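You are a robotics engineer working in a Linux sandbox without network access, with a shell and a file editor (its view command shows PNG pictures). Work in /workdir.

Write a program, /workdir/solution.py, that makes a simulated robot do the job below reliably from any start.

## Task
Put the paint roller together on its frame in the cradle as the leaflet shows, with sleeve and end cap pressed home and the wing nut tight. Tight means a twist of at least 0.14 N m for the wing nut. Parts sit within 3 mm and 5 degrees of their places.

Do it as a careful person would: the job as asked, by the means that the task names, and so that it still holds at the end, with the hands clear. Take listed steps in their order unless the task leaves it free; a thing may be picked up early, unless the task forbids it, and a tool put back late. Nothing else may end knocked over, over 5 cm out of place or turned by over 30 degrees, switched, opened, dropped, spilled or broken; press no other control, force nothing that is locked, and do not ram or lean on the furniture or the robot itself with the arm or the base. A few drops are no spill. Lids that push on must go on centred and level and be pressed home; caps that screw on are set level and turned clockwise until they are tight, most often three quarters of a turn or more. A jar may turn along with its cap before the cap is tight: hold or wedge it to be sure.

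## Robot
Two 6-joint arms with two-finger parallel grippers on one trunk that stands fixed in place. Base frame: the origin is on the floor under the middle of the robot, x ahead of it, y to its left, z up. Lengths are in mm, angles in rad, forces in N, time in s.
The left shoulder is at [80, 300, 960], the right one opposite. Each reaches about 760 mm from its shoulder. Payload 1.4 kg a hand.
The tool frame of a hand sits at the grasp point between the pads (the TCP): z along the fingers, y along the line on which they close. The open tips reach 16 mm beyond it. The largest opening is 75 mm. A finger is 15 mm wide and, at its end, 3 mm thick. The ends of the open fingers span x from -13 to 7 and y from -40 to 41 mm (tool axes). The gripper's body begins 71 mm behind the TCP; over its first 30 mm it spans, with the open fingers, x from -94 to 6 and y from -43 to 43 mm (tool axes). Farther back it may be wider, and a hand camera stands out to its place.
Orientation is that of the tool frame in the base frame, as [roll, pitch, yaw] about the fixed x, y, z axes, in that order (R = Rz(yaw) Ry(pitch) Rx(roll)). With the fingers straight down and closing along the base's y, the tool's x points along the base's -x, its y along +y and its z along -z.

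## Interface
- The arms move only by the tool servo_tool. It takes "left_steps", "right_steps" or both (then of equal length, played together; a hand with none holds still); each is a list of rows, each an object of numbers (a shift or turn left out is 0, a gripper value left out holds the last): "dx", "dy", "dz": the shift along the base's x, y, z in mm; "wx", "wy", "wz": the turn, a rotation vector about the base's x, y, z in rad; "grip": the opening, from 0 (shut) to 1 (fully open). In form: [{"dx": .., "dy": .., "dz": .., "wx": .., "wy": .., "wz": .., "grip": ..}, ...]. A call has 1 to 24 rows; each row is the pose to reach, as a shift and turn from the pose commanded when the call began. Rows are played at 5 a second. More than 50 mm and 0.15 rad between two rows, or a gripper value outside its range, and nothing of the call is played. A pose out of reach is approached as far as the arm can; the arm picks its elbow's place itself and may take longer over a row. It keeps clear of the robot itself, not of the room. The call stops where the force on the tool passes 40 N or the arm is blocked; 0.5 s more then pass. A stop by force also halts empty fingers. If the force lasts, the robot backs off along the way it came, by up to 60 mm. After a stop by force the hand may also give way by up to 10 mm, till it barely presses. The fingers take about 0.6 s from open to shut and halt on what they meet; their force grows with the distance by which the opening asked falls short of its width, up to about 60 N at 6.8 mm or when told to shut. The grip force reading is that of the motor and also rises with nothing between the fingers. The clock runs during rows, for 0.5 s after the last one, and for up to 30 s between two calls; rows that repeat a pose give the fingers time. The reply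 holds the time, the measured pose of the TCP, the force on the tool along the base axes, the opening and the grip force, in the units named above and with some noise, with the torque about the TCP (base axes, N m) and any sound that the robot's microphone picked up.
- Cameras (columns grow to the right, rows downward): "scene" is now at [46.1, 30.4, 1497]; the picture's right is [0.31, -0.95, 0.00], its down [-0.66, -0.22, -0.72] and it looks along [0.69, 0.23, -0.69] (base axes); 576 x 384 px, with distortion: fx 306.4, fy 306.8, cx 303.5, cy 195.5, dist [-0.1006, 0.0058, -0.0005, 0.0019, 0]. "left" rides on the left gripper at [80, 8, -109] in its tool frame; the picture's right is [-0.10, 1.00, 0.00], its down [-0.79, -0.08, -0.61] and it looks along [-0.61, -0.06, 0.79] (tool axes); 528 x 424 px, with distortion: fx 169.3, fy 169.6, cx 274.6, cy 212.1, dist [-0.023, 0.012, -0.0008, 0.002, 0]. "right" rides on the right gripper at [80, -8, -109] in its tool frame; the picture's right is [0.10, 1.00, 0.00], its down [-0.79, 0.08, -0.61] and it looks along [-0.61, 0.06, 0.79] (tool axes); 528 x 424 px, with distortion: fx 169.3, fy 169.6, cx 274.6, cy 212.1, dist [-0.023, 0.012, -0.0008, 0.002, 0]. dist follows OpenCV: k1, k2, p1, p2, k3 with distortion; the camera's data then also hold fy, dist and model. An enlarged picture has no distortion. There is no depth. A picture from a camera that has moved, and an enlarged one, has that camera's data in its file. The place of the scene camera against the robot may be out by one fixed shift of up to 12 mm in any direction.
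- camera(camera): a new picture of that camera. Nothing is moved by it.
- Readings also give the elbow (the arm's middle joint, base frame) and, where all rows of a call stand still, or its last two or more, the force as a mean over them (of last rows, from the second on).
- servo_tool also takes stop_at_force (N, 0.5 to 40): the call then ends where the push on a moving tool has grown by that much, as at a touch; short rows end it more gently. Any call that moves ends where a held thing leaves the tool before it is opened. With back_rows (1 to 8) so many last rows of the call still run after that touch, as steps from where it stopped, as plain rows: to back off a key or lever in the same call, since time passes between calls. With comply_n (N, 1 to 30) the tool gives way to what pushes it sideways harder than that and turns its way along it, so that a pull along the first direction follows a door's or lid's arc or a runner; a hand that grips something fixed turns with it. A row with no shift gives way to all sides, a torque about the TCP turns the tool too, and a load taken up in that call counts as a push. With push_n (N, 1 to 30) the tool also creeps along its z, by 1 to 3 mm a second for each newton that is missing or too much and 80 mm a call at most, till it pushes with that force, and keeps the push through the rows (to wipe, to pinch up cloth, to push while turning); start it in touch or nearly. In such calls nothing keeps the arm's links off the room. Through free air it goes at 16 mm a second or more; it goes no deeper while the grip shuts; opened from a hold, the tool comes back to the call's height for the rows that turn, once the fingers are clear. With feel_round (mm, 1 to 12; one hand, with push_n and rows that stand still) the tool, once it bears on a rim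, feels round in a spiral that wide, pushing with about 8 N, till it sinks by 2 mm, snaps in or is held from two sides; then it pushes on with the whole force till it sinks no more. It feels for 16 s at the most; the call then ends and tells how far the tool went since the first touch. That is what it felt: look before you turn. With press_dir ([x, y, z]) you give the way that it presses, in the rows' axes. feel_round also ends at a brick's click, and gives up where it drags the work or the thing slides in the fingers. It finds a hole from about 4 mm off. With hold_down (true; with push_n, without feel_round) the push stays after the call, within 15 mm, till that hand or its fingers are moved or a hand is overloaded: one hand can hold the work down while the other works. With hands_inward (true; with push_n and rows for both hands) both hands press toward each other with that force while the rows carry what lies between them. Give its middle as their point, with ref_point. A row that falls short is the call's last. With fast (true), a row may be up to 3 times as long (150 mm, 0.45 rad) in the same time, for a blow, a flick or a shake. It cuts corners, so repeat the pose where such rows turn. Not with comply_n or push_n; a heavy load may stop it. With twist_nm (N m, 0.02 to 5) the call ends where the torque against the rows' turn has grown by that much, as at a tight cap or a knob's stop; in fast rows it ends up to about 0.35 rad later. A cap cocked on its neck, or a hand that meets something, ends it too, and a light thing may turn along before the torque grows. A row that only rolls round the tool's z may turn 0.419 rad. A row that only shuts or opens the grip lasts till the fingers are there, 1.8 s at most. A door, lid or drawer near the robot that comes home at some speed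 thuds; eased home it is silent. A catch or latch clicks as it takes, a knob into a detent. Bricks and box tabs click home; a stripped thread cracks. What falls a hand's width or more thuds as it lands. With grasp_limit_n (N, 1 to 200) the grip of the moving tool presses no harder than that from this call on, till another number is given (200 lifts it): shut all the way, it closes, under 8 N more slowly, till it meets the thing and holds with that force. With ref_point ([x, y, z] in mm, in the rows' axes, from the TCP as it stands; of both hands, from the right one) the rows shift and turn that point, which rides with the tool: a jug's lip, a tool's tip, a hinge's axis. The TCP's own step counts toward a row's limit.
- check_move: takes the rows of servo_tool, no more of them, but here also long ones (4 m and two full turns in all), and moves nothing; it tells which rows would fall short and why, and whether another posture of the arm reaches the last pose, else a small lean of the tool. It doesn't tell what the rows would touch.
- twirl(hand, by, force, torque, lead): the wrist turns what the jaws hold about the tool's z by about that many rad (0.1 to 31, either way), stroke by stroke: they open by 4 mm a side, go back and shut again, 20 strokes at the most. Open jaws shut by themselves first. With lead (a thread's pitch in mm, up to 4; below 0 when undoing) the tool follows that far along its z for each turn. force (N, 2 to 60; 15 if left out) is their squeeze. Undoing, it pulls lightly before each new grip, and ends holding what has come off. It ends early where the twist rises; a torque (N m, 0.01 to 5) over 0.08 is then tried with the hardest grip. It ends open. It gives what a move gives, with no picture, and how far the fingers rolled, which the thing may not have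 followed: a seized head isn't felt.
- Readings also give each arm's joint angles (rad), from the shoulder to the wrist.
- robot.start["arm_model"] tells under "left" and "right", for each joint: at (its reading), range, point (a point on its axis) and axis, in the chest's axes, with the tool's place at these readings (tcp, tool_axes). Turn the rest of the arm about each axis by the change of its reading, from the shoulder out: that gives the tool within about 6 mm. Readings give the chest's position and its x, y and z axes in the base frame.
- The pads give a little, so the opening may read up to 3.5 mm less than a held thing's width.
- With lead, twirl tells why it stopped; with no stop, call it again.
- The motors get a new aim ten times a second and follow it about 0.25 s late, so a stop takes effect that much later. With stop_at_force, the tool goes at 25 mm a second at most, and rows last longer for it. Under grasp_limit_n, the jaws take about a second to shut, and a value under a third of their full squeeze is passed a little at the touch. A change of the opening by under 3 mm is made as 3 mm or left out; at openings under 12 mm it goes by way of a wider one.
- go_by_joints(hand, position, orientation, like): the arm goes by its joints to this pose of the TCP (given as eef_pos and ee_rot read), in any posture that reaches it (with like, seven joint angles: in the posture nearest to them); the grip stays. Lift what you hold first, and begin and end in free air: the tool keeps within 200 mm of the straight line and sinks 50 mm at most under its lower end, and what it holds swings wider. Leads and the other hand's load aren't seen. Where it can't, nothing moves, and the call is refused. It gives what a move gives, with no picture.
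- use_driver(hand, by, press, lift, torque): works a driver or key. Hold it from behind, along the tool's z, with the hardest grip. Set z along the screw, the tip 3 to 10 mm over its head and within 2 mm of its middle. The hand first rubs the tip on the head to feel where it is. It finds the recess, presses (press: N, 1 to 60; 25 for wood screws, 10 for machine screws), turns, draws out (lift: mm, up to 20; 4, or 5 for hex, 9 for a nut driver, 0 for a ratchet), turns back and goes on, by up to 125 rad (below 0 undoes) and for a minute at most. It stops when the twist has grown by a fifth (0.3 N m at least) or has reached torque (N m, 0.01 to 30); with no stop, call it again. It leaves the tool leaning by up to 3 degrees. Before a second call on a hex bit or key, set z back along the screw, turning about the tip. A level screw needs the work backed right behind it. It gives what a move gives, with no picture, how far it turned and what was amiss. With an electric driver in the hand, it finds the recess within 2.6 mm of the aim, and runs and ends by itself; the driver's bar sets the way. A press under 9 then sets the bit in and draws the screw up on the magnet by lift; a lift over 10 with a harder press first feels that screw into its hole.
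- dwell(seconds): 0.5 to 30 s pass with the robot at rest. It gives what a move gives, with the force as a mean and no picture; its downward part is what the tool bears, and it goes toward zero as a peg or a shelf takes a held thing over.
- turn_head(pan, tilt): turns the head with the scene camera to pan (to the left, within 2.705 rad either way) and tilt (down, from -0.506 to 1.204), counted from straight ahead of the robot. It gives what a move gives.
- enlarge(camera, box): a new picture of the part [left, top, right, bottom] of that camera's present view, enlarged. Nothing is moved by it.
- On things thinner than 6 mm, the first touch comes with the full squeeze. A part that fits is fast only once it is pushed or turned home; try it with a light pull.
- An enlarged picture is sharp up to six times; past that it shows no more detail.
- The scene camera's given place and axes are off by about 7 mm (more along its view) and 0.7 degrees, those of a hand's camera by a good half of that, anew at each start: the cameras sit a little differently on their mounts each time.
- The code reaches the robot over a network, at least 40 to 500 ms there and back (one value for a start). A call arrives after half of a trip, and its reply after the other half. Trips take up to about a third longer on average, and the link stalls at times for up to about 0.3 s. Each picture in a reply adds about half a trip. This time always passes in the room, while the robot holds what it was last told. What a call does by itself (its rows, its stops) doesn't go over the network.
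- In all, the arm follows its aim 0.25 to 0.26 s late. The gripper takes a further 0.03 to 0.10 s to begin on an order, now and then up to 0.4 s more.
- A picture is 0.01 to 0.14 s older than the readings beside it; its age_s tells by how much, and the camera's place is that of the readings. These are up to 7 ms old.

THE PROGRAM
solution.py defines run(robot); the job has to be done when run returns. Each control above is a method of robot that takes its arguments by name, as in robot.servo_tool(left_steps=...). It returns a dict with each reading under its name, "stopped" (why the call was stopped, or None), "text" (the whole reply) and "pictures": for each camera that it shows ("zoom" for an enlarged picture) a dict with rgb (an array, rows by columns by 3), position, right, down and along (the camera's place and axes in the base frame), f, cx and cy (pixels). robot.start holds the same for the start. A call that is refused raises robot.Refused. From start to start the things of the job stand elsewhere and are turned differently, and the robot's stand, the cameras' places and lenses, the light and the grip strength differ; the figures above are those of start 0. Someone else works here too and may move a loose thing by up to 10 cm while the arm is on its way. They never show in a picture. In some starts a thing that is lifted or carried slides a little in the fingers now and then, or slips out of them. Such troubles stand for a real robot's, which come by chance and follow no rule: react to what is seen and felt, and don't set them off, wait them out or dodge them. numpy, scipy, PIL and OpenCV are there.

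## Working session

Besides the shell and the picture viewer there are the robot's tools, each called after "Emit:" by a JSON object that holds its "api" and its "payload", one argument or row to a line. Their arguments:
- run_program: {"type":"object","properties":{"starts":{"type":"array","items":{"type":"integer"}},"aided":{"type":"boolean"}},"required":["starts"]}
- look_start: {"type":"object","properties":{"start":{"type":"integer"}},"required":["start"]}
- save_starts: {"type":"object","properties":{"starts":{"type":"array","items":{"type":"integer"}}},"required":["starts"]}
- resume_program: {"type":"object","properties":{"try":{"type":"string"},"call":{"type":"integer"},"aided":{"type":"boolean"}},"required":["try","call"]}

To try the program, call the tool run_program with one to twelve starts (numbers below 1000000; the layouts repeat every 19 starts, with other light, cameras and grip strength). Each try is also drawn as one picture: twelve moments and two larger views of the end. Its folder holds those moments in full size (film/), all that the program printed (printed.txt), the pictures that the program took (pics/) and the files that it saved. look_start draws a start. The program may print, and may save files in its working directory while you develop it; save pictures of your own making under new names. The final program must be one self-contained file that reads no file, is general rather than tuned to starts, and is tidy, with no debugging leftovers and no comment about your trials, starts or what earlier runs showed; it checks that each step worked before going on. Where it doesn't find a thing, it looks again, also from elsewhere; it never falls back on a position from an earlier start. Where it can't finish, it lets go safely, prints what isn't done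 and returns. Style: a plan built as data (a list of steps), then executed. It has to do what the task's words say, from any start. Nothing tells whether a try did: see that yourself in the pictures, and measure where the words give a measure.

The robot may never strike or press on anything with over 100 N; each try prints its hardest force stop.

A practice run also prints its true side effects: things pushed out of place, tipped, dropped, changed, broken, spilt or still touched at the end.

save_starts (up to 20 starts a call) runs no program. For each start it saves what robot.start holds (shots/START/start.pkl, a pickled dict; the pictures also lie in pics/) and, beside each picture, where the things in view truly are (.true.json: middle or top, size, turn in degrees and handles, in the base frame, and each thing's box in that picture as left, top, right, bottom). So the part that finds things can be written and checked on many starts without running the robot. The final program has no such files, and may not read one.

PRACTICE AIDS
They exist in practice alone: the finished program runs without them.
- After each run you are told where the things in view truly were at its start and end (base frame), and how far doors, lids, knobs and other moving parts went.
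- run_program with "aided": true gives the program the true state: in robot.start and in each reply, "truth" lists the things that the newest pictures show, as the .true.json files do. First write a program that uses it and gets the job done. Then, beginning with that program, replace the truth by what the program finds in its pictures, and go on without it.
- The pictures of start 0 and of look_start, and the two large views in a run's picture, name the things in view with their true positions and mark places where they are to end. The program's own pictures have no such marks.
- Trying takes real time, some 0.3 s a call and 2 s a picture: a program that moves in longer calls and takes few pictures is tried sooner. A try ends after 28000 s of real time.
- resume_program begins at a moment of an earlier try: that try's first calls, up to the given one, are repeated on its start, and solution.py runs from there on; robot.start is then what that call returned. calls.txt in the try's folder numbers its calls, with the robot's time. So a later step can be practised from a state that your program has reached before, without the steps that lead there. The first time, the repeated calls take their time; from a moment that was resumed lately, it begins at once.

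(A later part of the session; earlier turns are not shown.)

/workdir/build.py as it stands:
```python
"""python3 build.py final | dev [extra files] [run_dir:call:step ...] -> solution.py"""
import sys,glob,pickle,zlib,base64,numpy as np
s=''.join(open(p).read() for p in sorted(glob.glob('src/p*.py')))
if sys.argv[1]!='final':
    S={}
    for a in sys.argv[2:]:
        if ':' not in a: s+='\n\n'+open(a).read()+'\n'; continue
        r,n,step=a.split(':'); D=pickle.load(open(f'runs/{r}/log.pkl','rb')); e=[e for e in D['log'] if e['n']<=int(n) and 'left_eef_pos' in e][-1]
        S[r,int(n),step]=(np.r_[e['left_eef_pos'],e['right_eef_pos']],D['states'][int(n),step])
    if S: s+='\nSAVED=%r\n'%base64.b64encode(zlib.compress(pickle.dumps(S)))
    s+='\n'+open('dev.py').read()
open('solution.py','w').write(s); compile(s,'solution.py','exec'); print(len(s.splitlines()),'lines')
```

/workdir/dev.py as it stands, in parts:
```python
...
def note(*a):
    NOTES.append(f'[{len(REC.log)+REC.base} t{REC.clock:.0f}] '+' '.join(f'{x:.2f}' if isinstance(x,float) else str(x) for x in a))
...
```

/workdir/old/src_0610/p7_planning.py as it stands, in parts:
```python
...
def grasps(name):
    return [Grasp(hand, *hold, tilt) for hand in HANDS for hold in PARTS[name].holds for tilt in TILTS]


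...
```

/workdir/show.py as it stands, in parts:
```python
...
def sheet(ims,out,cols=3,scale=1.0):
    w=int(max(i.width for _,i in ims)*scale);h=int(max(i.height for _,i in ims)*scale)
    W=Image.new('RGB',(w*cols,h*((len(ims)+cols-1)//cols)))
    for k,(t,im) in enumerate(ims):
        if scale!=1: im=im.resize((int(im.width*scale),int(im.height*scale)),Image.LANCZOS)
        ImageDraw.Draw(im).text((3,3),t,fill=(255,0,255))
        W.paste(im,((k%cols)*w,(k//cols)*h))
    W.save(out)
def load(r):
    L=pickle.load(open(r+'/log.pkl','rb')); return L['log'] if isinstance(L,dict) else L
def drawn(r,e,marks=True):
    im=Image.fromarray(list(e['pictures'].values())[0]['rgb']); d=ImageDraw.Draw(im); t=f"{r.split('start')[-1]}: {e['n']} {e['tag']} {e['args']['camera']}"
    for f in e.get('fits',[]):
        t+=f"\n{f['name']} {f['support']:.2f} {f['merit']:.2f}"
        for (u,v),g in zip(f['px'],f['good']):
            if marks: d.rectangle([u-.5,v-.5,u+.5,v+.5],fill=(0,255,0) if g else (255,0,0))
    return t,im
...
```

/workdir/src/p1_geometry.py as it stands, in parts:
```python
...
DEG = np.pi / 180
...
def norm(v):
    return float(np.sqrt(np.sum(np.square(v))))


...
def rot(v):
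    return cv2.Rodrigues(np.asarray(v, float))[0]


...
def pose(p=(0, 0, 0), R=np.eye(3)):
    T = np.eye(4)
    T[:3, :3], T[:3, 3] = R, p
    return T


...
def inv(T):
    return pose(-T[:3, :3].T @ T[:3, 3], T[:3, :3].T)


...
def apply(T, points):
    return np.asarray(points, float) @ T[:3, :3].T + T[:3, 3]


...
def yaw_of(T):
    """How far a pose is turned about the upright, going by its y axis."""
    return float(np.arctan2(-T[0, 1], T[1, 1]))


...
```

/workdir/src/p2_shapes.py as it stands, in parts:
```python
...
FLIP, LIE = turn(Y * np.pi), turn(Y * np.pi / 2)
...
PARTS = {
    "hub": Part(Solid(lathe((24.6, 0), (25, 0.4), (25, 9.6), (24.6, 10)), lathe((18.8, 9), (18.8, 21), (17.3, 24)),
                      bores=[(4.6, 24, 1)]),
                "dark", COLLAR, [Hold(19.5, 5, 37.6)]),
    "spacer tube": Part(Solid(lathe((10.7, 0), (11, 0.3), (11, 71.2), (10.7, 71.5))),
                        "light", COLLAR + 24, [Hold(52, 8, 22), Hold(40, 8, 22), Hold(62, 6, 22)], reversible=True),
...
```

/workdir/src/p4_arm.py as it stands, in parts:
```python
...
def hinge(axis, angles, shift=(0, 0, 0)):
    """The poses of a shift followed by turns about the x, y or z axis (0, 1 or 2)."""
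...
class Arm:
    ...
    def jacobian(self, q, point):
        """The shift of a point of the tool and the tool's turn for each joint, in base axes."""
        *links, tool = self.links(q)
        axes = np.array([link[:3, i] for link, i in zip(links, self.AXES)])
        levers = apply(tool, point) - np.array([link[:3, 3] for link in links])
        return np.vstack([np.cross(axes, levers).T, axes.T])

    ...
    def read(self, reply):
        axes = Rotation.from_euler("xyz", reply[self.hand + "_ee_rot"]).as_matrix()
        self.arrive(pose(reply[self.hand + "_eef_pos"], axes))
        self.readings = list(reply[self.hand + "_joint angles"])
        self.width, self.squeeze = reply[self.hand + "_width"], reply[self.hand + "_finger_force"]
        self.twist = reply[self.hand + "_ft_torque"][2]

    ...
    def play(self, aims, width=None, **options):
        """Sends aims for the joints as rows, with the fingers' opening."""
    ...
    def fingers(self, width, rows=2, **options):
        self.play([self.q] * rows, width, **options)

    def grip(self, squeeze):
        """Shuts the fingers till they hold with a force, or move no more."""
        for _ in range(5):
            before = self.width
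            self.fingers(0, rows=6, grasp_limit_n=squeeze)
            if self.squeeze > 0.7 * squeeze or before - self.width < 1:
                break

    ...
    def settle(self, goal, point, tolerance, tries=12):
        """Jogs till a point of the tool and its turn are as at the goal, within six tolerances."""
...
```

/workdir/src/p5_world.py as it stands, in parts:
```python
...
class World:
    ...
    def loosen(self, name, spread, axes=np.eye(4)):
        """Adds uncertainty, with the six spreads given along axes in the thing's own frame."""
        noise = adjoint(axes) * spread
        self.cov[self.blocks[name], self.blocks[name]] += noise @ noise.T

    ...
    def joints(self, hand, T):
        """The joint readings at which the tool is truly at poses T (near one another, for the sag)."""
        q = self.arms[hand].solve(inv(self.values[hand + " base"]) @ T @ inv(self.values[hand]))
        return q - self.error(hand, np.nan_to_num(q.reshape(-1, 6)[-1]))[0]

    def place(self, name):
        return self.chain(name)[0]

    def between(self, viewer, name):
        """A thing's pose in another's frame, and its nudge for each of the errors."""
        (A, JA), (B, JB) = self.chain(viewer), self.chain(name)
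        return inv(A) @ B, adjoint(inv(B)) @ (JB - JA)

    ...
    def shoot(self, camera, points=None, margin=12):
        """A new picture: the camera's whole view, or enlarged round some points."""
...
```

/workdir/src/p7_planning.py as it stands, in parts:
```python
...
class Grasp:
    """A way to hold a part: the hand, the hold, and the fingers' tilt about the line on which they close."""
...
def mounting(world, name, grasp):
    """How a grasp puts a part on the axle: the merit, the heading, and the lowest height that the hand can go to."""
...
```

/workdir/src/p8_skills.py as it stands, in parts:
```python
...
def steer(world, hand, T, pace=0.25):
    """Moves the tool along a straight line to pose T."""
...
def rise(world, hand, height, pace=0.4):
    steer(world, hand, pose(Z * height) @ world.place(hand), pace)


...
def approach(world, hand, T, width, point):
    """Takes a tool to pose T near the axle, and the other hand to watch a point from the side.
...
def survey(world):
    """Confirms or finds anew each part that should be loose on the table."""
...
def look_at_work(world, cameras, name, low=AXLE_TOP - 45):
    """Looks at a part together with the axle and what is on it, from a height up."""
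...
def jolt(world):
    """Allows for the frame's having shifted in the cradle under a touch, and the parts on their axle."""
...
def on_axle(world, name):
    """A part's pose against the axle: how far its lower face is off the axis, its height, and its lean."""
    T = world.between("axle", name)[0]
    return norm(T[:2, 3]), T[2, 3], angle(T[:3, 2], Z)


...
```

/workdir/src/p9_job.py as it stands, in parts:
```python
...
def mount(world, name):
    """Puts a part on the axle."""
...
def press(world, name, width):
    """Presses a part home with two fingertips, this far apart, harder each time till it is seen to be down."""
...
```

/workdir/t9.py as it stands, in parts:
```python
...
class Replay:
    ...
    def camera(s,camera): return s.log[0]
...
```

View /workdir/v/m1.png

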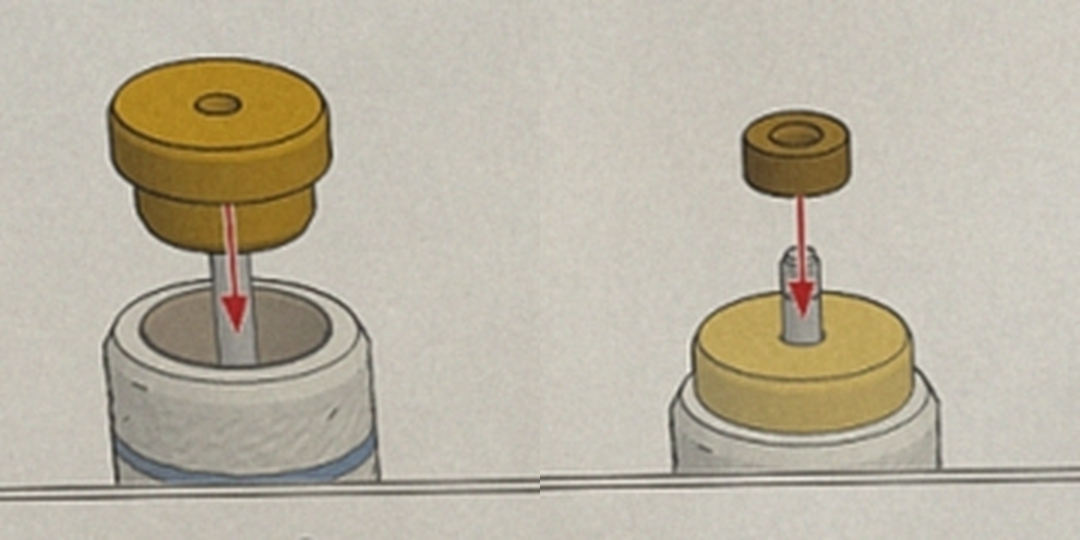

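View /workdir/v/m2.png

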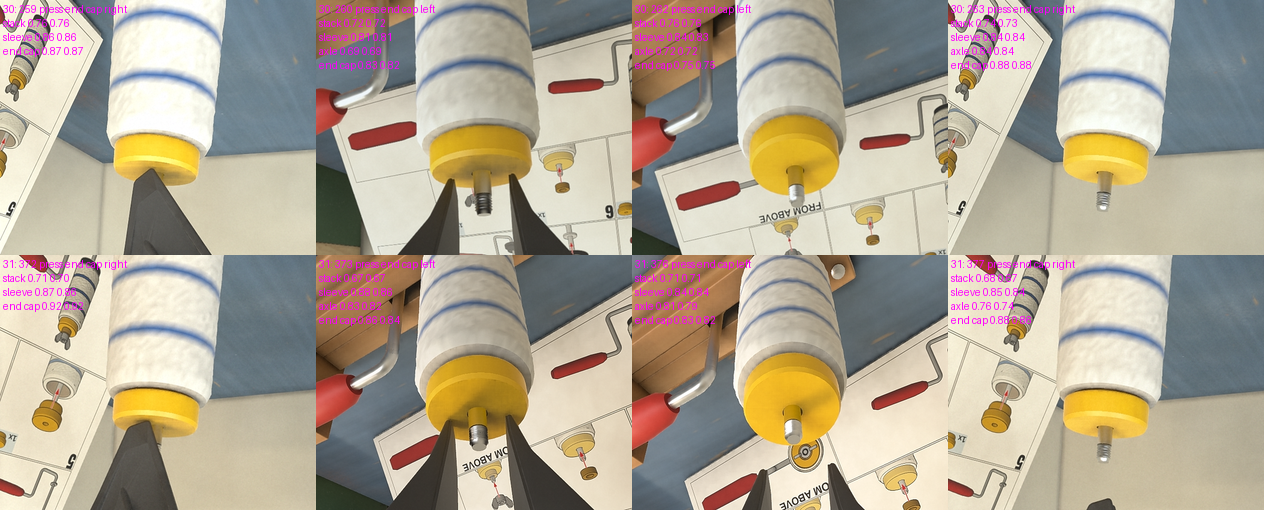

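```bash
cd /workdir && tail -22 runs/030_start30/notes.txt | cut -c1-170; sed -n '/370 t522/,/402 t569/p' runs/026_start31/notes.txt | cut -c1-170;  python3 show.py 'runs/030_start30' '300-320' v/m2.png 3 0.8 -6: x; sed -n '/^def resumed/,/^SAVED/p' runs/030_start30/solution.py | cut -c1-220 | head -50
```

```text
[305 t416] ### down end cap 11.17 sleeve -0.13 hub 0.38 handz 930.97 F [0.7, 0.2, 1.2] w 44.20
[305 t416] > leave (end cap)
[309 t419]    at [  0.     0.   159.77] lean [-0. -0.] w 60.40
[309 t419] ### left end cap 11.17 sleeve -1.37 hub -0.61 handz 975.46 F [-3.8, 1.4, -1.3] w 60.40
[309 t419] > press (end cap,24)
[314 t423]    at [ -0.61   0.22 159.51] lean [-0.72  0.14] w 28.40
[317 t426]    at [ -0.5    0.18 159.5 ] lean [-0.71  0.15] w 24.40
[322 t431]    at [ -0.45   0.16 159.48] lean [-0.69  0.14] w 24.40
[326 t435]     measure = 0.40
[329 t438]     measure = 0.35
[329 t438] Traceback (most recent call last):
  File "solution.py", line 2025, in run
    if 'resumed' in globals(): resumed(W,*args)
                               ~~~~~~~^^^^^^^^^
  File "solution.py", line 1932, in resumed
    pull(n)
    ~~~~^^^
  File "solution.py", line 1900, in pull
    _,heading,low=mounting(world,n,g)
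    ^^^^^^^^^^^^^
TypeError: cannot unpack non-iterable NoneType object

[370 t522] ### away cap 1.92 sleeve 0.27 hub 0.17 handz 979.60 F [-4.1, -2.9, -2.7] w 61.90
[370 t522] > press (end cap,24)
[376 t538]    at [ -0.07   0.19 150.46] lean [-0.29  0.3 ] w 26.90
[379 t542]    at [ -0.02   0.16 150.44] lean [-0.4   0.34] w 24.10
[386 t549]    at [ -0.01   0.18 150.45] lean [-0.42  0.31] w 24.10
[390 t554]     measure = 0.43
[393 t558]     measure = 0.29
[402 t569] ### before cap 0.41 sleeve 0.24 hub 0.47 handz 976.44 F [-3.1, -3.4, -0.8] w 64.10
def resumed(world,*a):
    def M(t,cams,n):
        hand=cams[0]; jolt(world)
        for m in ('end cap','sleeve','hub'):
            if world.parents[m]=='axle': world.loosen(m,[0,0,2,0,0,0])
        look_at_work(world,cams,n,50); e=[e for e in REC.log if e['name']=='servo_tool'][-1]
        note('###',t,*[f'{m} {on_axle(world,m)[1]-PARTS[m].seat:.2f}' for m in ('end cap','sleeve','hub')],'handz',world.place(hand)[2,3],'F',e[hand+'_force'],'w',world.arms[hand].width)
    def pull(n,forces=(4,8,12)):
        g=world.grasps[n]; 
        if n=='end cap': g=Grasp('left',g.hold,40*DEG)
        hand=g.hand; arm=world.arms[hand]
        _,heading,low=mounting(world,n,g)
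        goal=lambda h: world.place('axle')@pose(Z*(world.values[n][2,3]+h),rot(Z*heading))@g.tool
        cams=approach(world,hand,goal(55+50*(n=='sleeve')),g.hold.opening,apply(world.place('axle'),Z*150))
        M('before',cams,n); steer(world,hand,goal(8))
        for _ in range(2):
            look_at_work(world,cams,n); arm.settle(world.joints(hand,goal(2)),11*Z,[1,1,1,.02,.02,.05],tries=4)
        arm.grip(25); M('gripped',cams,n); z0=world.place(hand)[2,3]
        for f in forces:
            start=arm.q; lead=f*Z@arm.jacobian(start,11*Z)[:3]/arm.STIFFNESS; lead+=np.clip(10*lead,-.7*arm.FRICTION,.7*arm.FRICTION)
            try: arm.play(start+np.outer([.5,1,1],lead),fast=True)
            except Stopped: pass
            M(f'pull {n} {f}',cams,n)
            if world.place(hand)[2,3]-z0>4: break
            arm.play([start]*2)
        arm.fingers(g.hold.opening,rows=3); rise(world,hand,55+50*(n=='sleeve')); M('away',cams,n)
    if world.parents['end cap']=='axle':
        pull('end cap')
        try: press(world,'end cap',24)
        except Trouble: pass
        pull('end cap')
    else:
        pull('sleeve',(4,))
        hand,cams=touch(world,'sleeve',42); M('touch',cams,'sleeve')
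        for f in (22,30): world.arms[hand].push(-f*Z,TIP); M('pushed',cams,'sleeve')
        rise(world,hand,70)
        n='end cap'; fetch(world,n); PARTS[n].snug=24
        cams=thread(world,n); M('threaded',cams,n); hand=cams[0]
        for h in (-10,-10,-10,-10,-10): nod(world,hand,h,0.05); M('down',cams,n)
        PARTS[n].snug=on_axle(world,n)[1]-PARTS[n].seat
        leave(world,n); M('left',cams,n)
        try: press(world,n,24)
        except Trouble: pass
        pull(n)


SAVED=b'eJzsvGk0Vu/fN4yQOfNMpkwhQ2aObR4jcwghc0SmJCFkJgkhCplDQogc21yKkmRKMotkTkh6uq7r3mfPun7r99yrtZ6X/++LtNb5OY99TPtzfudwwvT3eP8j19IEE8nFJU+e8/N38PWXEk/Tf5FI5OUdcNE/LSYtkfFigJfPFbFz5719ncW8Ajz93R18fR2upCVSnPN1Pu990c/fN+C8
```

View /workdir/v/m2.png

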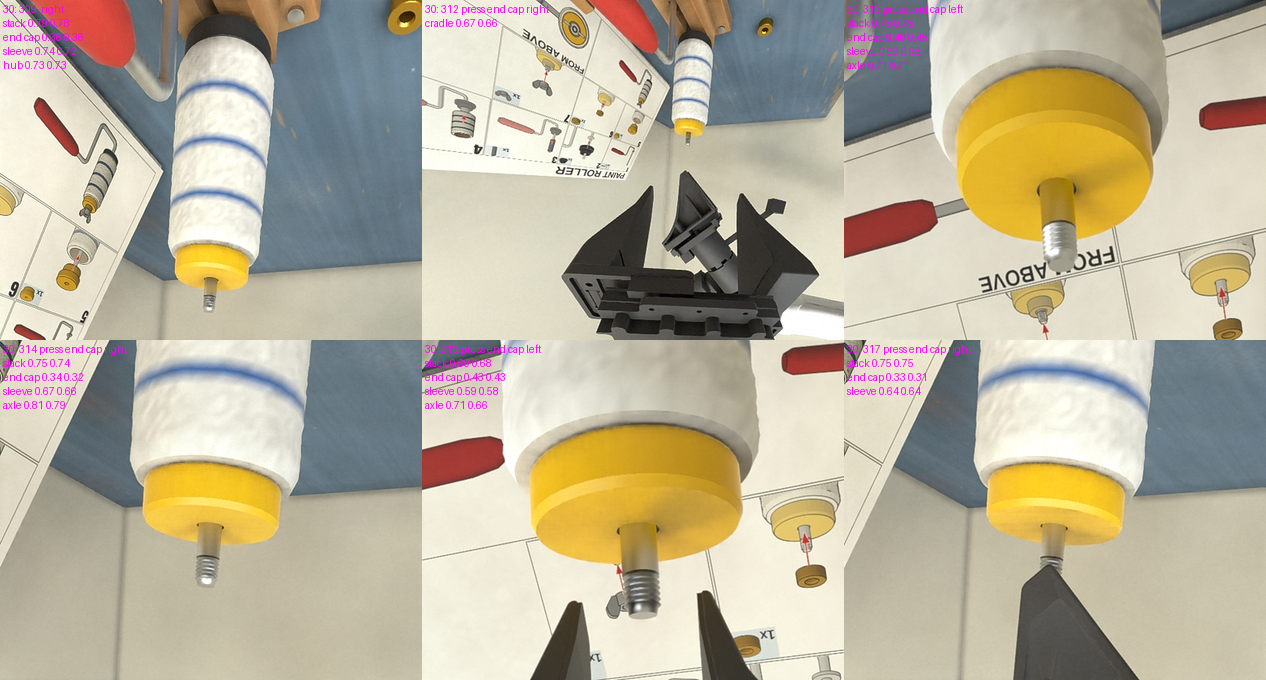

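```bash
cd /workdir && cat lib.py | head -30; cat > t21.py <<'E'
import pickle,json,glob,numpy as np,sys
for r in sys.argv[1:]:
    s=int(r.split('start')[1]); D=pickle.load(open(r+'/log.pkl','rb'))
    th=[t for f in glob.glob(f'shots/{s%19}/pics/*.true.json') for t in json.load(open(f))['things'] if 'sleeve' in t['name']][0]
    out=[]
    for (n,step),v in D['states'].items():
        st,a=pickle.loads(v)
        if step in('pick','set_down') and a[0]=='sleeve':
            T=a[-1]; out.append(f"{step}@{n} p{T[:2,3].round()} zdir {np.degrees(np.arctan2(T[1,2],T[0,2])):.0f} up {T[2,2]:.1f}")
    print(s,th['centre'],'yaw',th['yaw'],out)
E
python3 t21.py runs/024_start{22,29,31,32,33,28,30,34,20,21}
```

```text
import glob as _g
for _p in sorted(_g.glob('/workdir/src/p*.py')): exec(compile(open(_p).read(),_p,'exec'))
import pickle,sys,json,time
from PIL import Image, ImageDraw
from show import sheet
np.set_printoptions(precision=2,suppress=True,linewidth=170)
def start_of(st): return pickle.load(open(f'/workdir/shots/{st%19}/start.pkl','rb'))
def truth_of(st):
    t=json.load(open(f'/workdir/shots/{st%19}/pics/000_scene.true.json')); t=t if isinstance(t,list) else t['things']
    return {x['name']:x for x in t}
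class Still:
    def __init__(s,start): s.start=start
from show import load
TN={'hub':'roller hub','spacer tube':'spacer tube','sleeve':'roller sleeve','end cap':'roller end cap','bush':'brass bush','wing nut':'wing nut'}
def drawfit(fit,txt=''):
    o=fit.outline; im=Image.fromarray(o.picture.rgb); d=ImageDraw.Draw(im)
    if len(o):
        g,s=o.edges(2)
        for (u,v),gg,ss in zip(o.pixels,g,s): d.rectangle([u-.4,v-.4,u+.4,v+.4],fill=(0,255,0) if abs(gg)<1 and ss>.4 else (255,0,0))
    d.text((3,15),f'{fit.name} {fit.support:.2f} m {fit.merit:.2f} {txt}',fill=(255,0,255)); return im
def picof(e):
    cam=e['args']['camera']; return Picture(cam,e['pictures']['zoom' if e['name']=='enlarge' else cam])
22 [620.0, 377.0, 768.0] yaw 106.0 ['pick@164 p[671. 393.] zdir -165 up 0.0', 'set_down@186 p[ 442. -161.] zdir 0 up 1.0', 'pick@205 p[ 448. -159.] zdir 59 up 1.0']
29 [637.0, 324.0, 768.0] yaw 8.0 ['pick@153 p[647. 272.] zdir 95 up -0.0', 'pick@204 p[723. 296.] zdir 101 up 0.0', 'set_down@249 p[440. 272.] zdir 0 up 1.0', 'pick@266 p[443. 274.] zdir -22 up 1.0']
31 [347.0, 230.0, 768.0] yaw 1.0 ['pick@158 p[352. 280.] zdir -85 up -0.0']
32 [461.0, 225.0, 768.0] yaw -79.0 ['pick@106 p[417. 227.] zdir -1 up -0.0']
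33 [611.0, 156.0, 768.0] yaw 36.0 ['pick@251 p[642. 116.] zdir 127 up -0.0', 'set_down@266 p[377.  14.] zdir 0 up 1.0', 'pick@278 p[376.  14.] zdir 84 up 1.0']
28 [493.0, 303.0, 768.0] yaw 6.0 ['pick@106 p[491. 350.] zdir -85 up -0.0']
30 [552.0, 260.0, 768.0] yaw -21.0 ['pick@128 p[579. 303.] zdir -111 up 0.0']
34 [505.0, 100.0, 768.0] yaw 154.0 ['pick@188 p[526. 142.] zdir -115 up 0.0']
20 [475.0, 237.0, 768.0] yaw 65.0 ['pick@215 p[427. 267.] zdir -26 up 0.0']
21 [526.0, 299.0, 768.0] yaw -39.0 ['pick@139 p[496. 259.] zdir 50 up -0.0']
```

```bash
cd /workdir && python3 - <<'E'
from lib import *
from show import drawn
ims=[]
for s in (22,29,31,32,33,28,30,34,20,21):
    r=f'runs/024_start{s}'; L=[e for e in load(r) if e['pictures'] and e['tag']=='press sleeve' and e['args']['camera']!='scene']
    best=None
    for e in L[-2:]:
        f=[f for f in e['fits'] if f['name']=='sleeve']
        if f and (best is None or norm(f[-1]['T'][:3,3])>best[0]): best=(norm(f[-1]['T'][:3,3]),e)
    t,im=drawn(r,best[1],False); ims.append((str(s),im.rotate(180)))
sheet(ims,'v/m2.png',5,0.62)
E
```

```text
(no output)
```

View /workdir/v/m2.png

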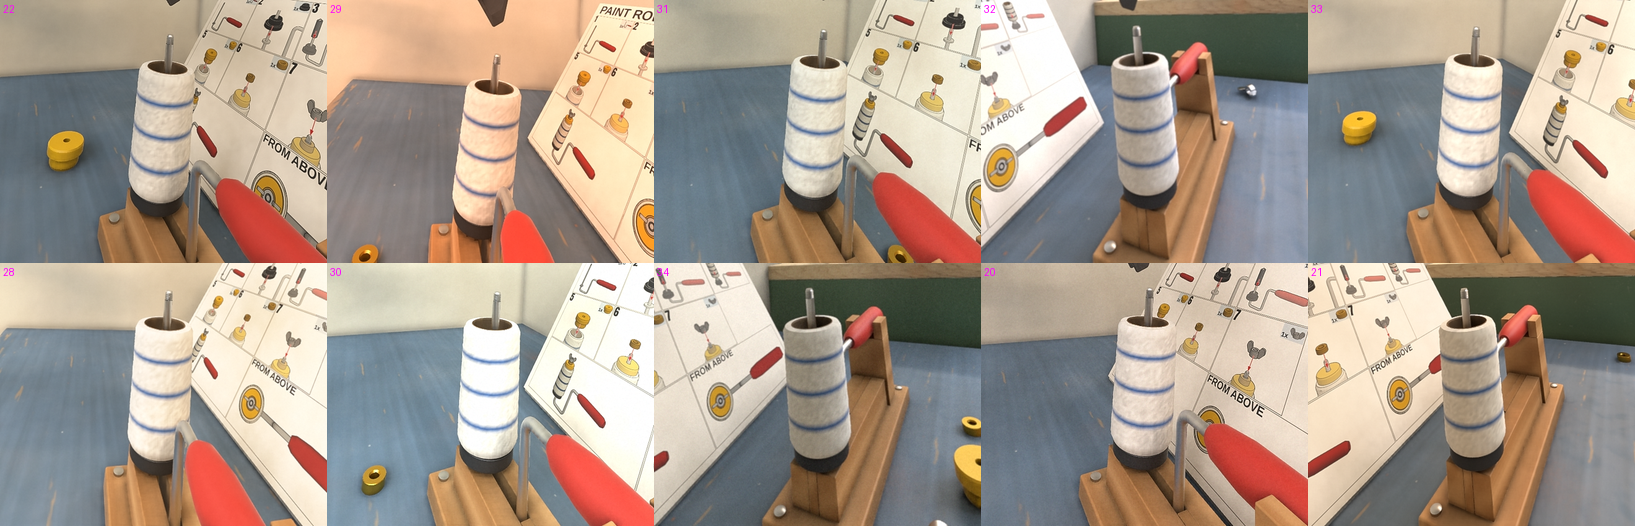

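```bash
cd /workdir && sed -n '388,396p' runs/026_start31/calls.txt | cut -c1-150; cat > xlib.py <<'E'
def M(world,t,cams,n):
    hand=cams[0]; jolt(world)
    for m in ('end cap','sleeve','hub'):
        if world.parents[m]=='axle': world.loosen(m,[0,0,2,0,0,0])
    look_at_work(world,cams,n,50); e=[e for e in REC.log if e['name']=='servo_tool'][-1]
    last=[e for e in REC.log if e['pictures']][-len(cams):]
    sup=lambda m:'/'.join(f"{max([f['support'] for f in e['fits'] if f['name']==m],default=0):.1f}" for e in last)
    T=world.between('sleeve','end cap')[0]
    note('###',t,*[f'{m} {on_axle(world,m)[1]-PARTS[m].seat:.2f} ({sup(m)})' for m in ('end cap','sleeve','hub')],'rel',T[:2,3],T[:2,2]/DEG,'handz',world.place(hand)[2,3],'F',e[hand+'_force'],'w',world.arms[hand].width)
def lead_of(arm,f,point=11*Z):
    lead=f@arm.jacobian(arm.q,point)[:3]/arm.STIFFNESS; return lead+np.clip(10*lead,-.7*arm.FRICTION,.7*arm.FRICTION)
def regrip(world,n,hand='left'):
    g=world.grasps[n]
    if n=='end cap': g=Grasp(hand,g.hold,52*DEG)
    hand=g.hand; arm=world.arms[hand]
    _,heading,low=mounting(world,n,g)
    goal=lambda h: world.place('axle')@pose(Z*(world.values[n][2,3]+h),rot(Z*heading))@g.tool
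    cams=approach(world,hand,goal(55+50*(n=='sleeve')),g.hold.opening,apply(world.place('axle'),Z*150))
    M(world,'before',cams,n); steer(world,hand,goal(8))
    for _ in range(2):
        look_at_work(world,cams,n); arm.settle(world.joints(hand,goal(2)),11*Z,[1,1,1,.02,.02,.05],tries=4)
    arm.grip(25); M(world,'gripped',cams,n); return g,cams
def pull(world,n,forces=(4,6)):
    g,cams=regrip(world,n); hand=g.hand; arm=world.arms[hand]; z0=world.place(hand)[2,3]
    for f in forces:
        start=arm.q
        try: arm.play(start+np.outer([.5,1,1],lead_of(arm,f*Z)),fast=True)
        except Stopped: pass
        M(world,f'pull {n} {f}',cams,n)
        if world.place(hand)[2,3]-z0>4: break
        arm.play([start]*2)
    arm.fingers(g.hold.opening,rows=3); rise(world,hand,55+50*(n=='sleeve')); M(world,'away',cams,n)
def reread(world):
    for arm in world.arms.values(): arm.read(REC.start); arm.aim=arm.q; arm.astray=True
E
cat > x9.py <<'E'
def resumed(world,*a):
    reread(world); n='end cap'; world.values[n][2,3]=PARTS[n].seat+.4
    pull(world,n)
    hand=world.arms['right']
    for cam in ('scene',):
        for b in ([250,10,350,76],[270,50,370,116]): pass
E
python3 build.py dev xlib.py x9.py 026_start31:370:press
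```

```text
388 554.4 s servo_tool
389 554.6 s enlarge
390 555.3 s enlarge
391 557.5 s servo_tool
392 557.6 s enlarge
393 558.3 s enlarge
394 562.9 s servo_tool
395 565.2 s servo_tool
396 569.0 s servo_tool
2030 lines
```

Emit:
{"api": "resume_program", "payload": {
  "try": "026_start31",
  "call": 393
}}

```text
start 31: the program ran to its end; ended at 592 s after 32 calls; force stops 0; side effects: none; picture: runs/033_start31/film.png
truly, at the start (base frame, mm): roller hub middle [543.0, 191.0, 752.0], turned 159.0 degrees; spacer tube middle [405.0, -122.0, 776.0], turned -15.0 degrees; brass bush middle [584.0, 55.0, 744.0], turned -179.0 degrees; roller sleeve middle [347.0, 230.0, 768.0], turned 1.0 degrees; roller end cap middle [379.0, 57.0, 753.0], turned -82.0 degrees; wing nut middle [358.0, 136.0, 749.0], turned 97.0 degrees; roller frame middle [510.0, -7.0, 846.0], turned -90.0 degrees; paint stirring stick middle [398.0, -590.0, 912.0], turned -93.0 degrees; paint roller leaflet middle [737.0, 64.0, 873.0], turned -83.0 degrees; desk fan speed dial middle [637.0, -492.0, 957.0], turned to 0.0 degrees (shut 0.0, open 120.0); top left paint counter drawer middle [526.0, -610.0, 779.0], slid to 0.0 (shut 0.0, open 475.0)
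truly, at the end (base frame, mm): roller hub middle [510.0, 95.0, 805.0], turned 136.0 degrees; brass bush middle [584.0, 55.0, 744.0], turned -179.0 degrees; roller sleeve middle [510.0, 95.0, 853.0], turned 156.0 degrees; roller end cap middle [510.0, 95.0, 902.0], turned -90.0 degrees; wing nut middle [358.0, 136.0, 749.0], turned 97.0 degrees; roller frame middle [510.0, -7.0, 846.0], turned -90.0 degrees; paint roller leaflet middle [737.0, 64.0, 873.0], turned -83.0 degrees
truly, parts that move: desk fan speed dial turns from 0 (shut) to 120 (open) degrees: 0 at the start, 0 to 0 on the way, 0 at the end; top left paint counter drawer slides from 0 (shut) to 475 (open) mm: 0 at the start, 0 to 0 on the way, 0 at the end
calls 32 pics 15 clock 590.9 real 39
```

```bash
cd /workdir; grep -E '###|STOP|SOUND|TROUBLE|Error' runs/033_start31/notes.txt | cut -c1-220
```

```text
[377 t564] ### before end cap 0.28 (0.9/0.9) sleeve 0.31 (0.9/0.8) hub -0.07 (0.0/0.6) rel [0.18 0.02] [-0.01  0.02] handz 967.67 F [2.4, -0.8, 0.4] w 67.80
[391 t580] ### gripped end cap 0.05 (0.9/0.8) sleeve -0.38 (0.7/0.8) hub 0.15 (0.9/0.5) rel [0.17 0.05] [-0.14  0.16] handz 919.94 F [0.1, 0.4, -0.5] w 44.20
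[394 t583] ### pull end cap 4 end cap 1.75 (0.9/0.8) sleeve 1.40 (0.7/0.7) hub 1.90 (0.9/0.6) rel [-0.05  0.06] [0.6  0.24] handz 921.55 F [-1.1, 0.9, -2.8] w 44.20
[398 t586] ### pull end cap 6 end cap 6.05 (0.7/0.0) sleeve 7.57 (0.7/0.0) hub 7.45 (0.9/0.0) rel [0.03 0.14] [ 0.9  -0.41] handz 927.78 F [-2.1, 1.4, -4.3] w 44.20
[402 t591] ### away end cap 0.39 (0.9/0.8) sleeve 0.33 (0.8/0.7) hub 7.45 (0.0/0.0) rel [ 0.09 -0.03] [-0.29  0.  ] handz 992.68 F [-0.5, 0.6, -2.2] w 68.30
```

```bash
cd /workdir && cat > x9.py <<'E'
def resumed(world,*a):
    n='end cap'
    g,cams=regrip(world,n); hand=g.hand; arm=world.arms[hand]
    T0=world.between('axle',hand)[0]
    for k in range(12):
        try:
            steer(world,hand,world.place('axle')@pose(Z*7,rot(Z*-13*DEG))@T0,0.3)
            M(world,f'lifted {k}',cams[1:],n) if k==0 else None
            arm.fingers(g.hold.opening,rows=3)
            M(world,f'dropped {k} yaw {yaw_of(world.between("axle",hand)[0]@inv(T0))/DEG:.0f}',cams[::-1],n)
            steer(world,hand,world.place('axle')@T0,0.3)
            arm.settle(world.joints(hand,world.place('axle')@T0),11*Z,[2,2,2,.04,.04,.08],tries=3)
            arm.grip(25)
        except Stopped: pass
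    arm.fingers(g.hold.opening,rows=3); rise(world,hand,55)
E
python3 build.py dev xlib.py x9.py 024_start30:241:press 024_start31:267:press
```

```text
2039 lines
```

Emit:
{"api": "resume_program", "payload": {
  "try": "024_start30",
  "call": 241
}}

```text
start 30: the program ran to its end; ended at 488 s after 102 calls; force stops 0; side effects: none; picture: runs/034_start30/film.png
truly, at the start (base frame, mm): roller hub middle [445.0, 103.0, 752.0], turned -52.0 degrees; spacer tube middle [577.0, 375.0, 776.0], turned -83.0 degrees; brass bush middle [524.0, 163.0, 744.0], turned 123.0 degrees; roller sleeve middle [552.0, 260.0, 768.0], turned -21.0 degrees; roller end cap middle [439.0, -41.0, 753.0], turned 114.0 degrees; wing nut middle [529.0, -67.0, 749.0], turned -1.0 degrees; paint stirring stick middle [498.0, -590.0, 912.0], turned -93.0 degrees; roller frame middle [610.0, -7.0, 846.0], turned -90.0 degrees
truly, at the end (base frame, mm): roller hub middle [610.0, 96.0, 805.0], turned -69.0 degrees; brass bush middle [524.0, 163.0, 744.0], turned 123.0 degrees; roller sleeve middle [610.0, 96.0, 854.0], turned 144.0 degrees; roller end cap middle [610.0, 96.0, 903.0], turned -35.0 degrees; wing nut middle [529.0, -67.0, 749.0], turned -1.0 degrees; roller frame middle [610.0, -7.0, 846.0], turned -90.0 degrees; paint roller leaflet middle [849.0, 44.0, 873.0], turned -95.0 degrees
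calls 102 pics 34 clock 488.0 real 140
```

Emit:
{"api": "resume_program", "payload": {
  "try": "024_start31",
  "call": 267
}}

```text
start 31: the program ran to its end; ended at 580 s after 98 calls; force stops 0; side effects: none; picture: runs/035_start31/film.png
truly, at the start (base frame, mm): roller hub middle [543.0, 191.0, 752.0], turned 159.0 degrees; spacer tube middle [405.0, -122.0, 776.0], turned -15.0 degrees; brass bush middle [584.0, 55.0, 744.0], turned -179.0 degrees; roller sleeve middle [347.0, 230.0, 768.0], turned 1.0 degrees; roller end cap middle [379.0, 57.0, 753.0], turned -82.0 degrees; wing nut middle [358.0, 136.0, 749.0], turned 97.0 degrees; roller frame middle [510.0, -7.0, 846.0], turned -90.0 degrees; paint stirring stick middle [398.0, -590.0, 912.0], turned -93.0 degrees; paint roller leaflet middle [737.0, 64.0, 873.0], turned -83.0 degrees; desk fan speed dial middle [637.0, -492.0, 957.0], turned to 0.0 degrees (shut 0.0, open 120.0); top left paint counter drawer middle [526.0, -610.0, 779.0], slid to 0.0 (shut 0.0, open 475.0)
truly, at the end (base frame, mm): roller hub middle [510.0, 96.0, 805.0], turned 136.0 degrees; brass bush middle [584.0, 55.0, 744.0], turned -179.0 degrees; roller sleeve middle [510.0, 96.0, 853.0], turned 156.0 degrees; roller end cap middle [510.0, 96.0, 904.0], turned 72.0 degrees; wing nut middle [358.0, 136.0, 749.0], turned 97.0 degrees; roller frame middle [510.0, -7.0, 846.0], turned -90.0 degrees; paint roller leaflet middle [737.0, 64.0, 873.0], turned -83.0 degrees
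truly, parts that move: desk fan speed dial turns from 0 (shut) to 120 (open) degrees: 0 at the start, 0 to 0 on the way, 0 at the end; top left paint counter drawer slides from 0 (shut) to 475 (open) mm: 0 at the start, 0 to 0 on the way, 0 at the end
calls 98 pics 34 clock 580.0 real 147
```

```bash
cd /workdir; grep -hE '###|STOP|SOUND|TROUBLE|Error' runs/034_*/notes.txt runs/035_*/notes.txt | cut -c1-150
```

```text
[246 t358] ### before end cap 1.20 (0.8/0.6) sleeve 0.84 (0.8/0.8) hub 0.49 (1.0/0.6) rel [0.5  0.03] [-0.06  0.16] handz 965.51 F [3.0, -2.2, 0.5] w 
[259 t370] ### gripped end cap 0.86 (0.7/0.6) sleeve 0.17 (0.8/0.9) hub -0.05 (0.9/0.6) rel [0.48 0.16] [-0.42 -0.17] handz 922.23 F [0.6, 0.6, 0.1] w
[261 t373] ### lifted 0 end cap 7.30 (0.9) sleeve 0.05 (0.9) hub -0.47 (0.7) rel [0.78 1.2 ] [ 0.45 -0.36] handz 987.47 F [0.2, -0.2, 1.2] w 74.90
[264 t375] ### dropped 0 yaw -13 end cap 0.67 (0.7/0.9) sleeve 0.10 (0.9/0.8) hub -0.39 (0.7/0.6) rel [0.11 0.08] [0.03 0.02] handz 987.22 F [-0.3, -0
[272 t386] ### dropped 1 yaw -13 end cap 0.45 (0.8/0.9) sleeve 0.05 (0.9/0.8) hub -0.60 (0.7/0.9) rel [ 0.51 -0.1 ] [0.03 0.07] handz 985.76 F [-0.1, 
[278 t394] ### dropped 2 yaw -13 end cap 0.27 (0.7/0.9) sleeve -0.12 (0.9/0.8) hub -0.79 (0.7/0.8) rel [0.2  0.09] [ 0.14 -0.04] handz 984.72 F [0.1, 
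[284 t403] ### dropped 3 yaw -13 end cap 0.29 (0.7/0.8) sleeve -0.13 (0.9/0.8) hub -0.54 (0.7/0.5) rel [ 0.41 -0.12] [0.01 0.1 ] handz 984.05 F [0.7, 
[292 t414] ### dropped 4 yaw -13 end cap 0.21 (0.8/0.9) sleeve -0.37 (0.9/0.8) hub -0.56 (0.7/0.8) rel [0.26 0.07] [0.12 0.  ] handz 983.01 F [-0.4, -
[298 t422] ### dropped 5 yaw -13 end cap 0.12 (0.7/0.9) sleeve -0.38 (0.9/0.8) hub -0.62 (0.7/0.7) rel [0.2  0.02] [-0.08  0.09] handz 982.40 F [-0.3,
[304 t431] ### dropped 6 yaw -13 end cap 0.09 (0.7/0.8) sleeve -0.35 (0.9/0.8) hub -0.62 (0.7/0.5) rel [ 0.19 -0.08] [0.08 0.09] handz 981.91 F [-0.1,
[311 t441] ### dropped 7 yaw -13 end cap 0.11 (0.7/0.9) sleeve -0.02 (0.9/0.8) hub -0.81 (0.6/0.4) rel [0.25 0.14] [-0.08  0.12] handz 981.48 F [-0.8,
[318 t450] ### dropped 8 yaw -13 end cap 0.14 (0.7/0.8) sleeve -0.09 (0.9/0.7) hub -0.89 (0.7/0.5) rel [ 0.53 -0.24] [-0.05  0.12] handz 981.19 F [-0.
[326 t462] ### dropped 9 yaw -13 end cap 0.17 (0.7/0.8) sleeve -0.10 (0.9/0.7) hub -0.44 (0.6/0.5) rel [ 0.14 -0.1 ] [ 0.2  -0.08] handz 980.74 F [-0.
[332 t470] ### dropped 10 yaw -13 end cap 0.20 (0.7/0.9) sleeve -0.32 (0.9/0.8) hub -0.43 (0.6/0.6) rel [ 0.32 -0.08] [ 0.17 -0.09] handz 980.52 F [-1
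[339 t480] ### dropped 11 yaw -13 end cap 0.12 (0.6/0.8) sleeve -0.28 (0.8/0.7) hub -0.31 (0.6/0.6) rel [ 0.33 -0.11] [-0.03  0.11] handz 980.16 F [-0
[273 t440] ### before end cap 1.94 (0.9/0.9) sleeve 0.75 (0.9/0.8) hub 0.21 (0.0/0.6) rel [ 0.57 -0.09] [-0.14  0.04] handz 973.58 F [-2.0, 1.6, 0.0] 
[283 t451] ### gripped end cap 1.73 (1.0/0.9) sleeve 0.14 (0.7/0.8) hub 0.38 (0.9/0.6) rel [ 0.59 -0.07] [-0.04  0.21] handz 922.57 F [-0.4, 0.3, -0.4
[285 t455] ### lifted 0 end cap 7.57 (0.9) sleeve -0.21 (0.8) hub -0.11 (0.7) rel [0.58 0.32] [ 0.63 -0.25] handz 990.21 F [0.2, -0.3, 0.2] w 74.80
[288 t457] ### dropped 0 yaw -13 end cap 1.68 (0.9/0.9) sleeve -0.01 (0.8/0.8) hub 0.23 (0.7/0.8) rel [ 0.37 -0.37] [-0.05  0.16] handz 990.22 F [-0.8
[294 t467] ### dropped 1 yaw -13 end cap 1.76 (0.9/0.9) sleeve 0.09 (0.8/0.8) hub 0.32 (0.7/0.8) rel [ 0.4 -0.3] [0.   0.11] handz 990.39 F [-2.0, -0.
[303 t480] ### dropped 2 yaw -13 end cap 1.67 (0.9/0.9) sleeve 0.02 (0.8/0.8) hub 0.18 (0.6/0.8) rel [ 0.3 -0.4] [0.03 0.13] handz 990.27 F [-0.7, 0.0
[310 t492] ### dropped 3 yaw -13 end cap 1.48 (0.9/0.9) sleeve -0.14 (0.8/0.8) hub 0.10 (0.7/0.8) rel [ 0.23 -0.3 ] [-0.01  0.17] handz 989.99 F [0.0,
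[316 t501] ### dropped 4 yaw -13 end cap 1.49 (0.9/0.9) sleeve -0.10 (0.8/0.8) hub 0.16 (0.7/0.8) rel [ 0.46 -0.37] [-0.    0.16] handz 989.92 F [-0.8
[322 t511] ### dropped 5 yaw -13 end cap 1.44 (0.9/0.9) sleeve -0.06 (0.7/0.8) hub 0.22 (0.7/0.7) rel [ 0.3  -0.54] [0.06 0.26] handz 989.79 F [-0.4, 
[328 t520] ### dropped 6 yaw -13 end cap 1.48 (0.9/0.9) sleeve -0.09 (0.8/0.8) hub 0.18 (0.7/0.8) rel [ 0.36 -0.44] [0.03 0.21] handz 989.79 F [-0.4, 
[337 t533] ### dropped 7 yaw -13 end cap 1.46 (0.9/0.9) sleeve -0.14 (0.8/0.8) hub 0.14 (0.7/0.8) rel [ 0.3 -0.4] [0.08 0.1 ] handz 989.62 F [0.0, -0.
[343 t543] ### dropped 8 yaw -13 end cap 1.47 (0.9/1.0) sleeve -0.04 (0.7/0.8) hub 0.24 (0.7/0.8) rel [ 0.39 -0.26] [0.05 0.22] handz 989.54 F [-1.0, 
[349 t552] ### dropped 9 yaw -13 end cap 1.43 (0.9/0.9) sleeve -0.09 (0.7/0.8) hub 0.10 (0.6/0.7) rel [ 0.34 -0.26] [0.02 0.24] handz 989.47 F [-0.4, 
[355 t562] ### dropped 10 yaw -13 end cap 1.37 (0.9/0.9) sleeve -0.22 (0.8/0.8) hub 0.10 (0.7/0.8) rel [ 0.38 -0.4 ] [0.07 0.15] handz 989.39 F [0.1, 
[361 t571] ### dropped 11 yaw -13 end cap 1.49 (0.9/0.9) sleeve -0.10 (0.7/0.8) hub 0.17 (0.7/0.8) rel [ 0.24 -0.36] [0.07 0.16] handz 989.41 F [-0.3,
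```

```bash
cd /workdir && grep -E '> ' runs/024_start30/notes.txt | sed -n 1,40p | cut -c1-100 | grep -A8 'mount (sleeve' | head -12; cat > x9.py <<'E'
def resumed(world,*a):
    global alike
    n='sleeve'; survey(world); T=world.place(n)
    if T[1,2]<0: world.values[n]=world.values[n]@pose(Z*100)@FLIP
    old=alike
    alike=lambda name,T: T@hinge(2,np.arange(0,360,10)*DEG) if name==n else old(name,T)
    def tr(): world.shoot('scene'); note('###',REC.truth.get('roller sleeve'))
    tr()
    mount(world,n); tr(); press(world,n,42); mount(world,'end cap'); tr()
    g,cams=regrip(world,'end cap')
E
python3 build.py dev xlib.py x9.py 024_start30:$(grep -m1 '> mount (sleeve' runs/024_start30/notes.txt | sed -E 's/^\[([0-9]+).*/\1/'):mount
```

```text
[125 t201] > mount (sleeve)
[125 t201] > survey ()
[128 t211] > pick (sleeve,l/60/88,T[579. 303. 768.])
[139 t228] > thread (sleeve)
[172 t269] > leave (sleeve)
[176 t274] > press (sleeve,42)
[200 t299] > mount (end cap)
[200 t299] > survey ()
[203 t309] > pick (end cap,l/22.5/48,T[447. -45. 740.])
2034 lines
```

Emit:
{"api": "resume_program", "payload": {
  "try": "024_start30",
  "call": 125,
  "aided": true
}}

```text
start 30: the program ran to its end; ended at 361 s after 131 calls; force stops 0; side effects: pr cap is still touched; picture: runs/036_start30/film.png
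truly, at the start (base frame, mm): roller hub middle [445.0, 103.0, 752.0], turned -52.0 degrees; spacer tube middle [577.0, 375.0, 776.0], turned -83.0 degrees; brass bush middle [524.0, 163.0, 744.0], turned 123.0 degrees; roller sleeve middle [552.0, 260.0, 768.0], turned -21.0 degrees; roller end cap middle [439.0, -41.0, 753.0], turned 114.0 degrees; wing nut middle [529.0, -67.0, 749.0], turned -1.0 degrees; paint stirring stick middle [498.0, -590.0, 912.0], turned -93.0 degrees; roller frame middle [610.0, -7.0, 846.0], turned -90.0 degrees
truly, at the end (base frame, mm): roller hub middle [609.0, 95.0, 805.0], turned -55.0 degrees; spacer tube middle [610.0, 96.0, 853.0], turned -113.0 degrees; brass bush middle [524.0, 163.0, 744.0], turned 123.0 degrees; roller sleeve middle [609.0, 95.0, 853.0], turned 167.0 degrees; roller end cap middle [610.0, 95.0, 903.0], turned 133.0 degrees; wing nut middle [529.0, -67.0, 749.0], turned -1.0 degrees; roller frame middle [610.0, -7.0, 846.0], turned -90.0 degrees; paint roller leaflet middle [849.0, 44.0, 873.0], turned -95.0 degrees
calls 131 pics 60 clock 360.7 real 148
```

```bash
cd /workdir; grep -hE '###|STOP|SOUND|TROUBLE|Error|> |measure' runs/036_*/notes.txt | cut -c1-230
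```

```text
[125 t0] > survey ()
[129 t210] ### {'name': 'roller sleeve', 'centre': [552.0, 260.0, 768.0], 'size': [56.0, 56.0, 100.0], 'yaw': -21.0, 'tilt': 90, 'foot_top_z': [740.0, 796.0]}
[129 t210] > mount (sleeve)
[129 t210] > survey ()
[130 t210] > pick (sleeve,l/60/80,T[545. 210. 768.])
[142 t228] > thread (sleeve)
[161 t253] > leave (sleeve)
[165 t257]     measure = 10.00
[166 t257] ### {'name': 'roller sleeve', 'centre': [609.0, 95.0, 863.0], 'size': [56.0, 56.0, 100.0], 'yaw': 167.0, 'tilt': 0, 'foot_top_z': [813.0, 914.0]}
[166 t257] > press (sleeve,42)
[188 t280]     measure = 0.20
[191 t283]     measure = 0.31
[191 t283] > mount (end cap)
[191 t283] > survey ()
[194 t293] > pick (end cap,l/22.5/44,T[447. -45. 740.])
[207 t311] > thread (end cap)
[231 t339] > leave (end cap)
[235 t342]     measure = 1.54
[236 t342] ### {'name': 'roller sleeve', 'centre': [609.0, 95.0, 853.0], 'size': [56.0, 56.0, 100.0], 'yaw': 167.0, 'tilt': 0, 'foot_top_z': [803.0, 903.0]}
[241 t346] ### before end cap 1.51 (0.9/0.8) sleeve -0.27 (0.8/0.9) hub 0.25 (0.0/0.8) rel [0.39 0.03] [0.07 0.03] handz 966.49 F [2.8, -1.9, 0.9] w 68.30
[256 t361] ### gripped end cap 1.50 (0.9/0.8) sleeve -0.15 (0.8/0.9) hub 0.26 (0.9/0.8) rel [0.16 0.03] [0.11 0.37] handz 923.04 F [0.3, 0.1, 0.2] w 44.20
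```

```bash
cd /workdir && cat > solution.py <<'E'
def run(robot):
    r=robot.camera(camera='scene')
    for t in r['truth']:
        if 'sleeve' in t['name'] or 'hub' in t['name']: print(t)
E
grep -l SOUND runs/*/notes.txt | head; grep -h SOUND runs/*/notes.txt | cut -c1-200 | head; for s in 30 31 34 21 20 28; do grep -m1 '> mount (end cap' runs/024_start$s/notes.txt; done
```

```text
runs/024_start33/notes.txt
[976 t1338] SOUND ['heard: thud, thud']
[200 t299] > mount (end cap)
[217 t356] > mount (end cap)
[273 t400] > mount (end cap)
[203 t315] > mount (end cap)
[347 t482] > mount (end cap)
[169 t277] > mount (end cap)
```

Emit:
{"api": "resume_program", "payload": {
  "try": "024_start30",
  "call": 200,
  "aided": true
}}

```text
start 30: the program ran to its end; ended at 300 s after 1 calls; force stops 0; side effects: none; picture: runs/037_start30/film.png
truly, at the start (base frame, mm): roller hub middle [445.0, 103.0, 752.0], turned -52.0 degrees; spacer tube middle [577.0, 375.0, 776.0], turned -83.0 degrees; brass bush middle [524.0, 163.0, 744.0], turned 123.0 degrees; roller sleeve middle [552.0, 260.0, 768.0], turned -21.0 degrees; roller end cap middle [439.0, -41.0, 753.0], turned 114.0 degrees; wing nut middle [529.0, -67.0, 749.0], turned -1.0 degrees; paint stirring stick middle [498.0, -590.0, 912.0], turned -93.0 degrees; roller frame middle [610.0, -7.0, 846.0], turned -90.0 degrees
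truly, at the end (base frame, mm): roller hub middle [609.0, 95.0, 805.0], turned -54.0 degrees; spacer tube middle [610.0, 95.0, 853.0], turned -112.0 degrees; brass bush middle [524.0, 163.0, 744.0], turned 123.0 degrees; roller sleeve middle [608.0, 96.0, 854.0], turned 159.0 degrees; roller end cap middle [439.0, -41.0, 753.0], turned 114.0 degrees; wing nut middle [529.0, -67.0, 749.0], turned -1.0 degrees; roller frame middle [610.0, -7.0, 846.0], turned -90.0 degrees; paint roller leaflet middle [849.0, 44.0, 873.0], turned -95.0 degrees
{'name': 'roller hub', 'centre': [609.0, 95.0, 805.0], 'size': [50.0, 48.0, 24.0], 'yaw': -54.0, 'tilt': 0, 'foot_top_z': [793.0, 817.0]}
{'name': 'roller sleeve', 'centre': [608.0, 96.0, 854.0], 'size': [56.0, 56.0, 100.0], 'yaw': 159.0, 'tilt': 178, 'foot_top_z': [803.0, 905.0]}
```

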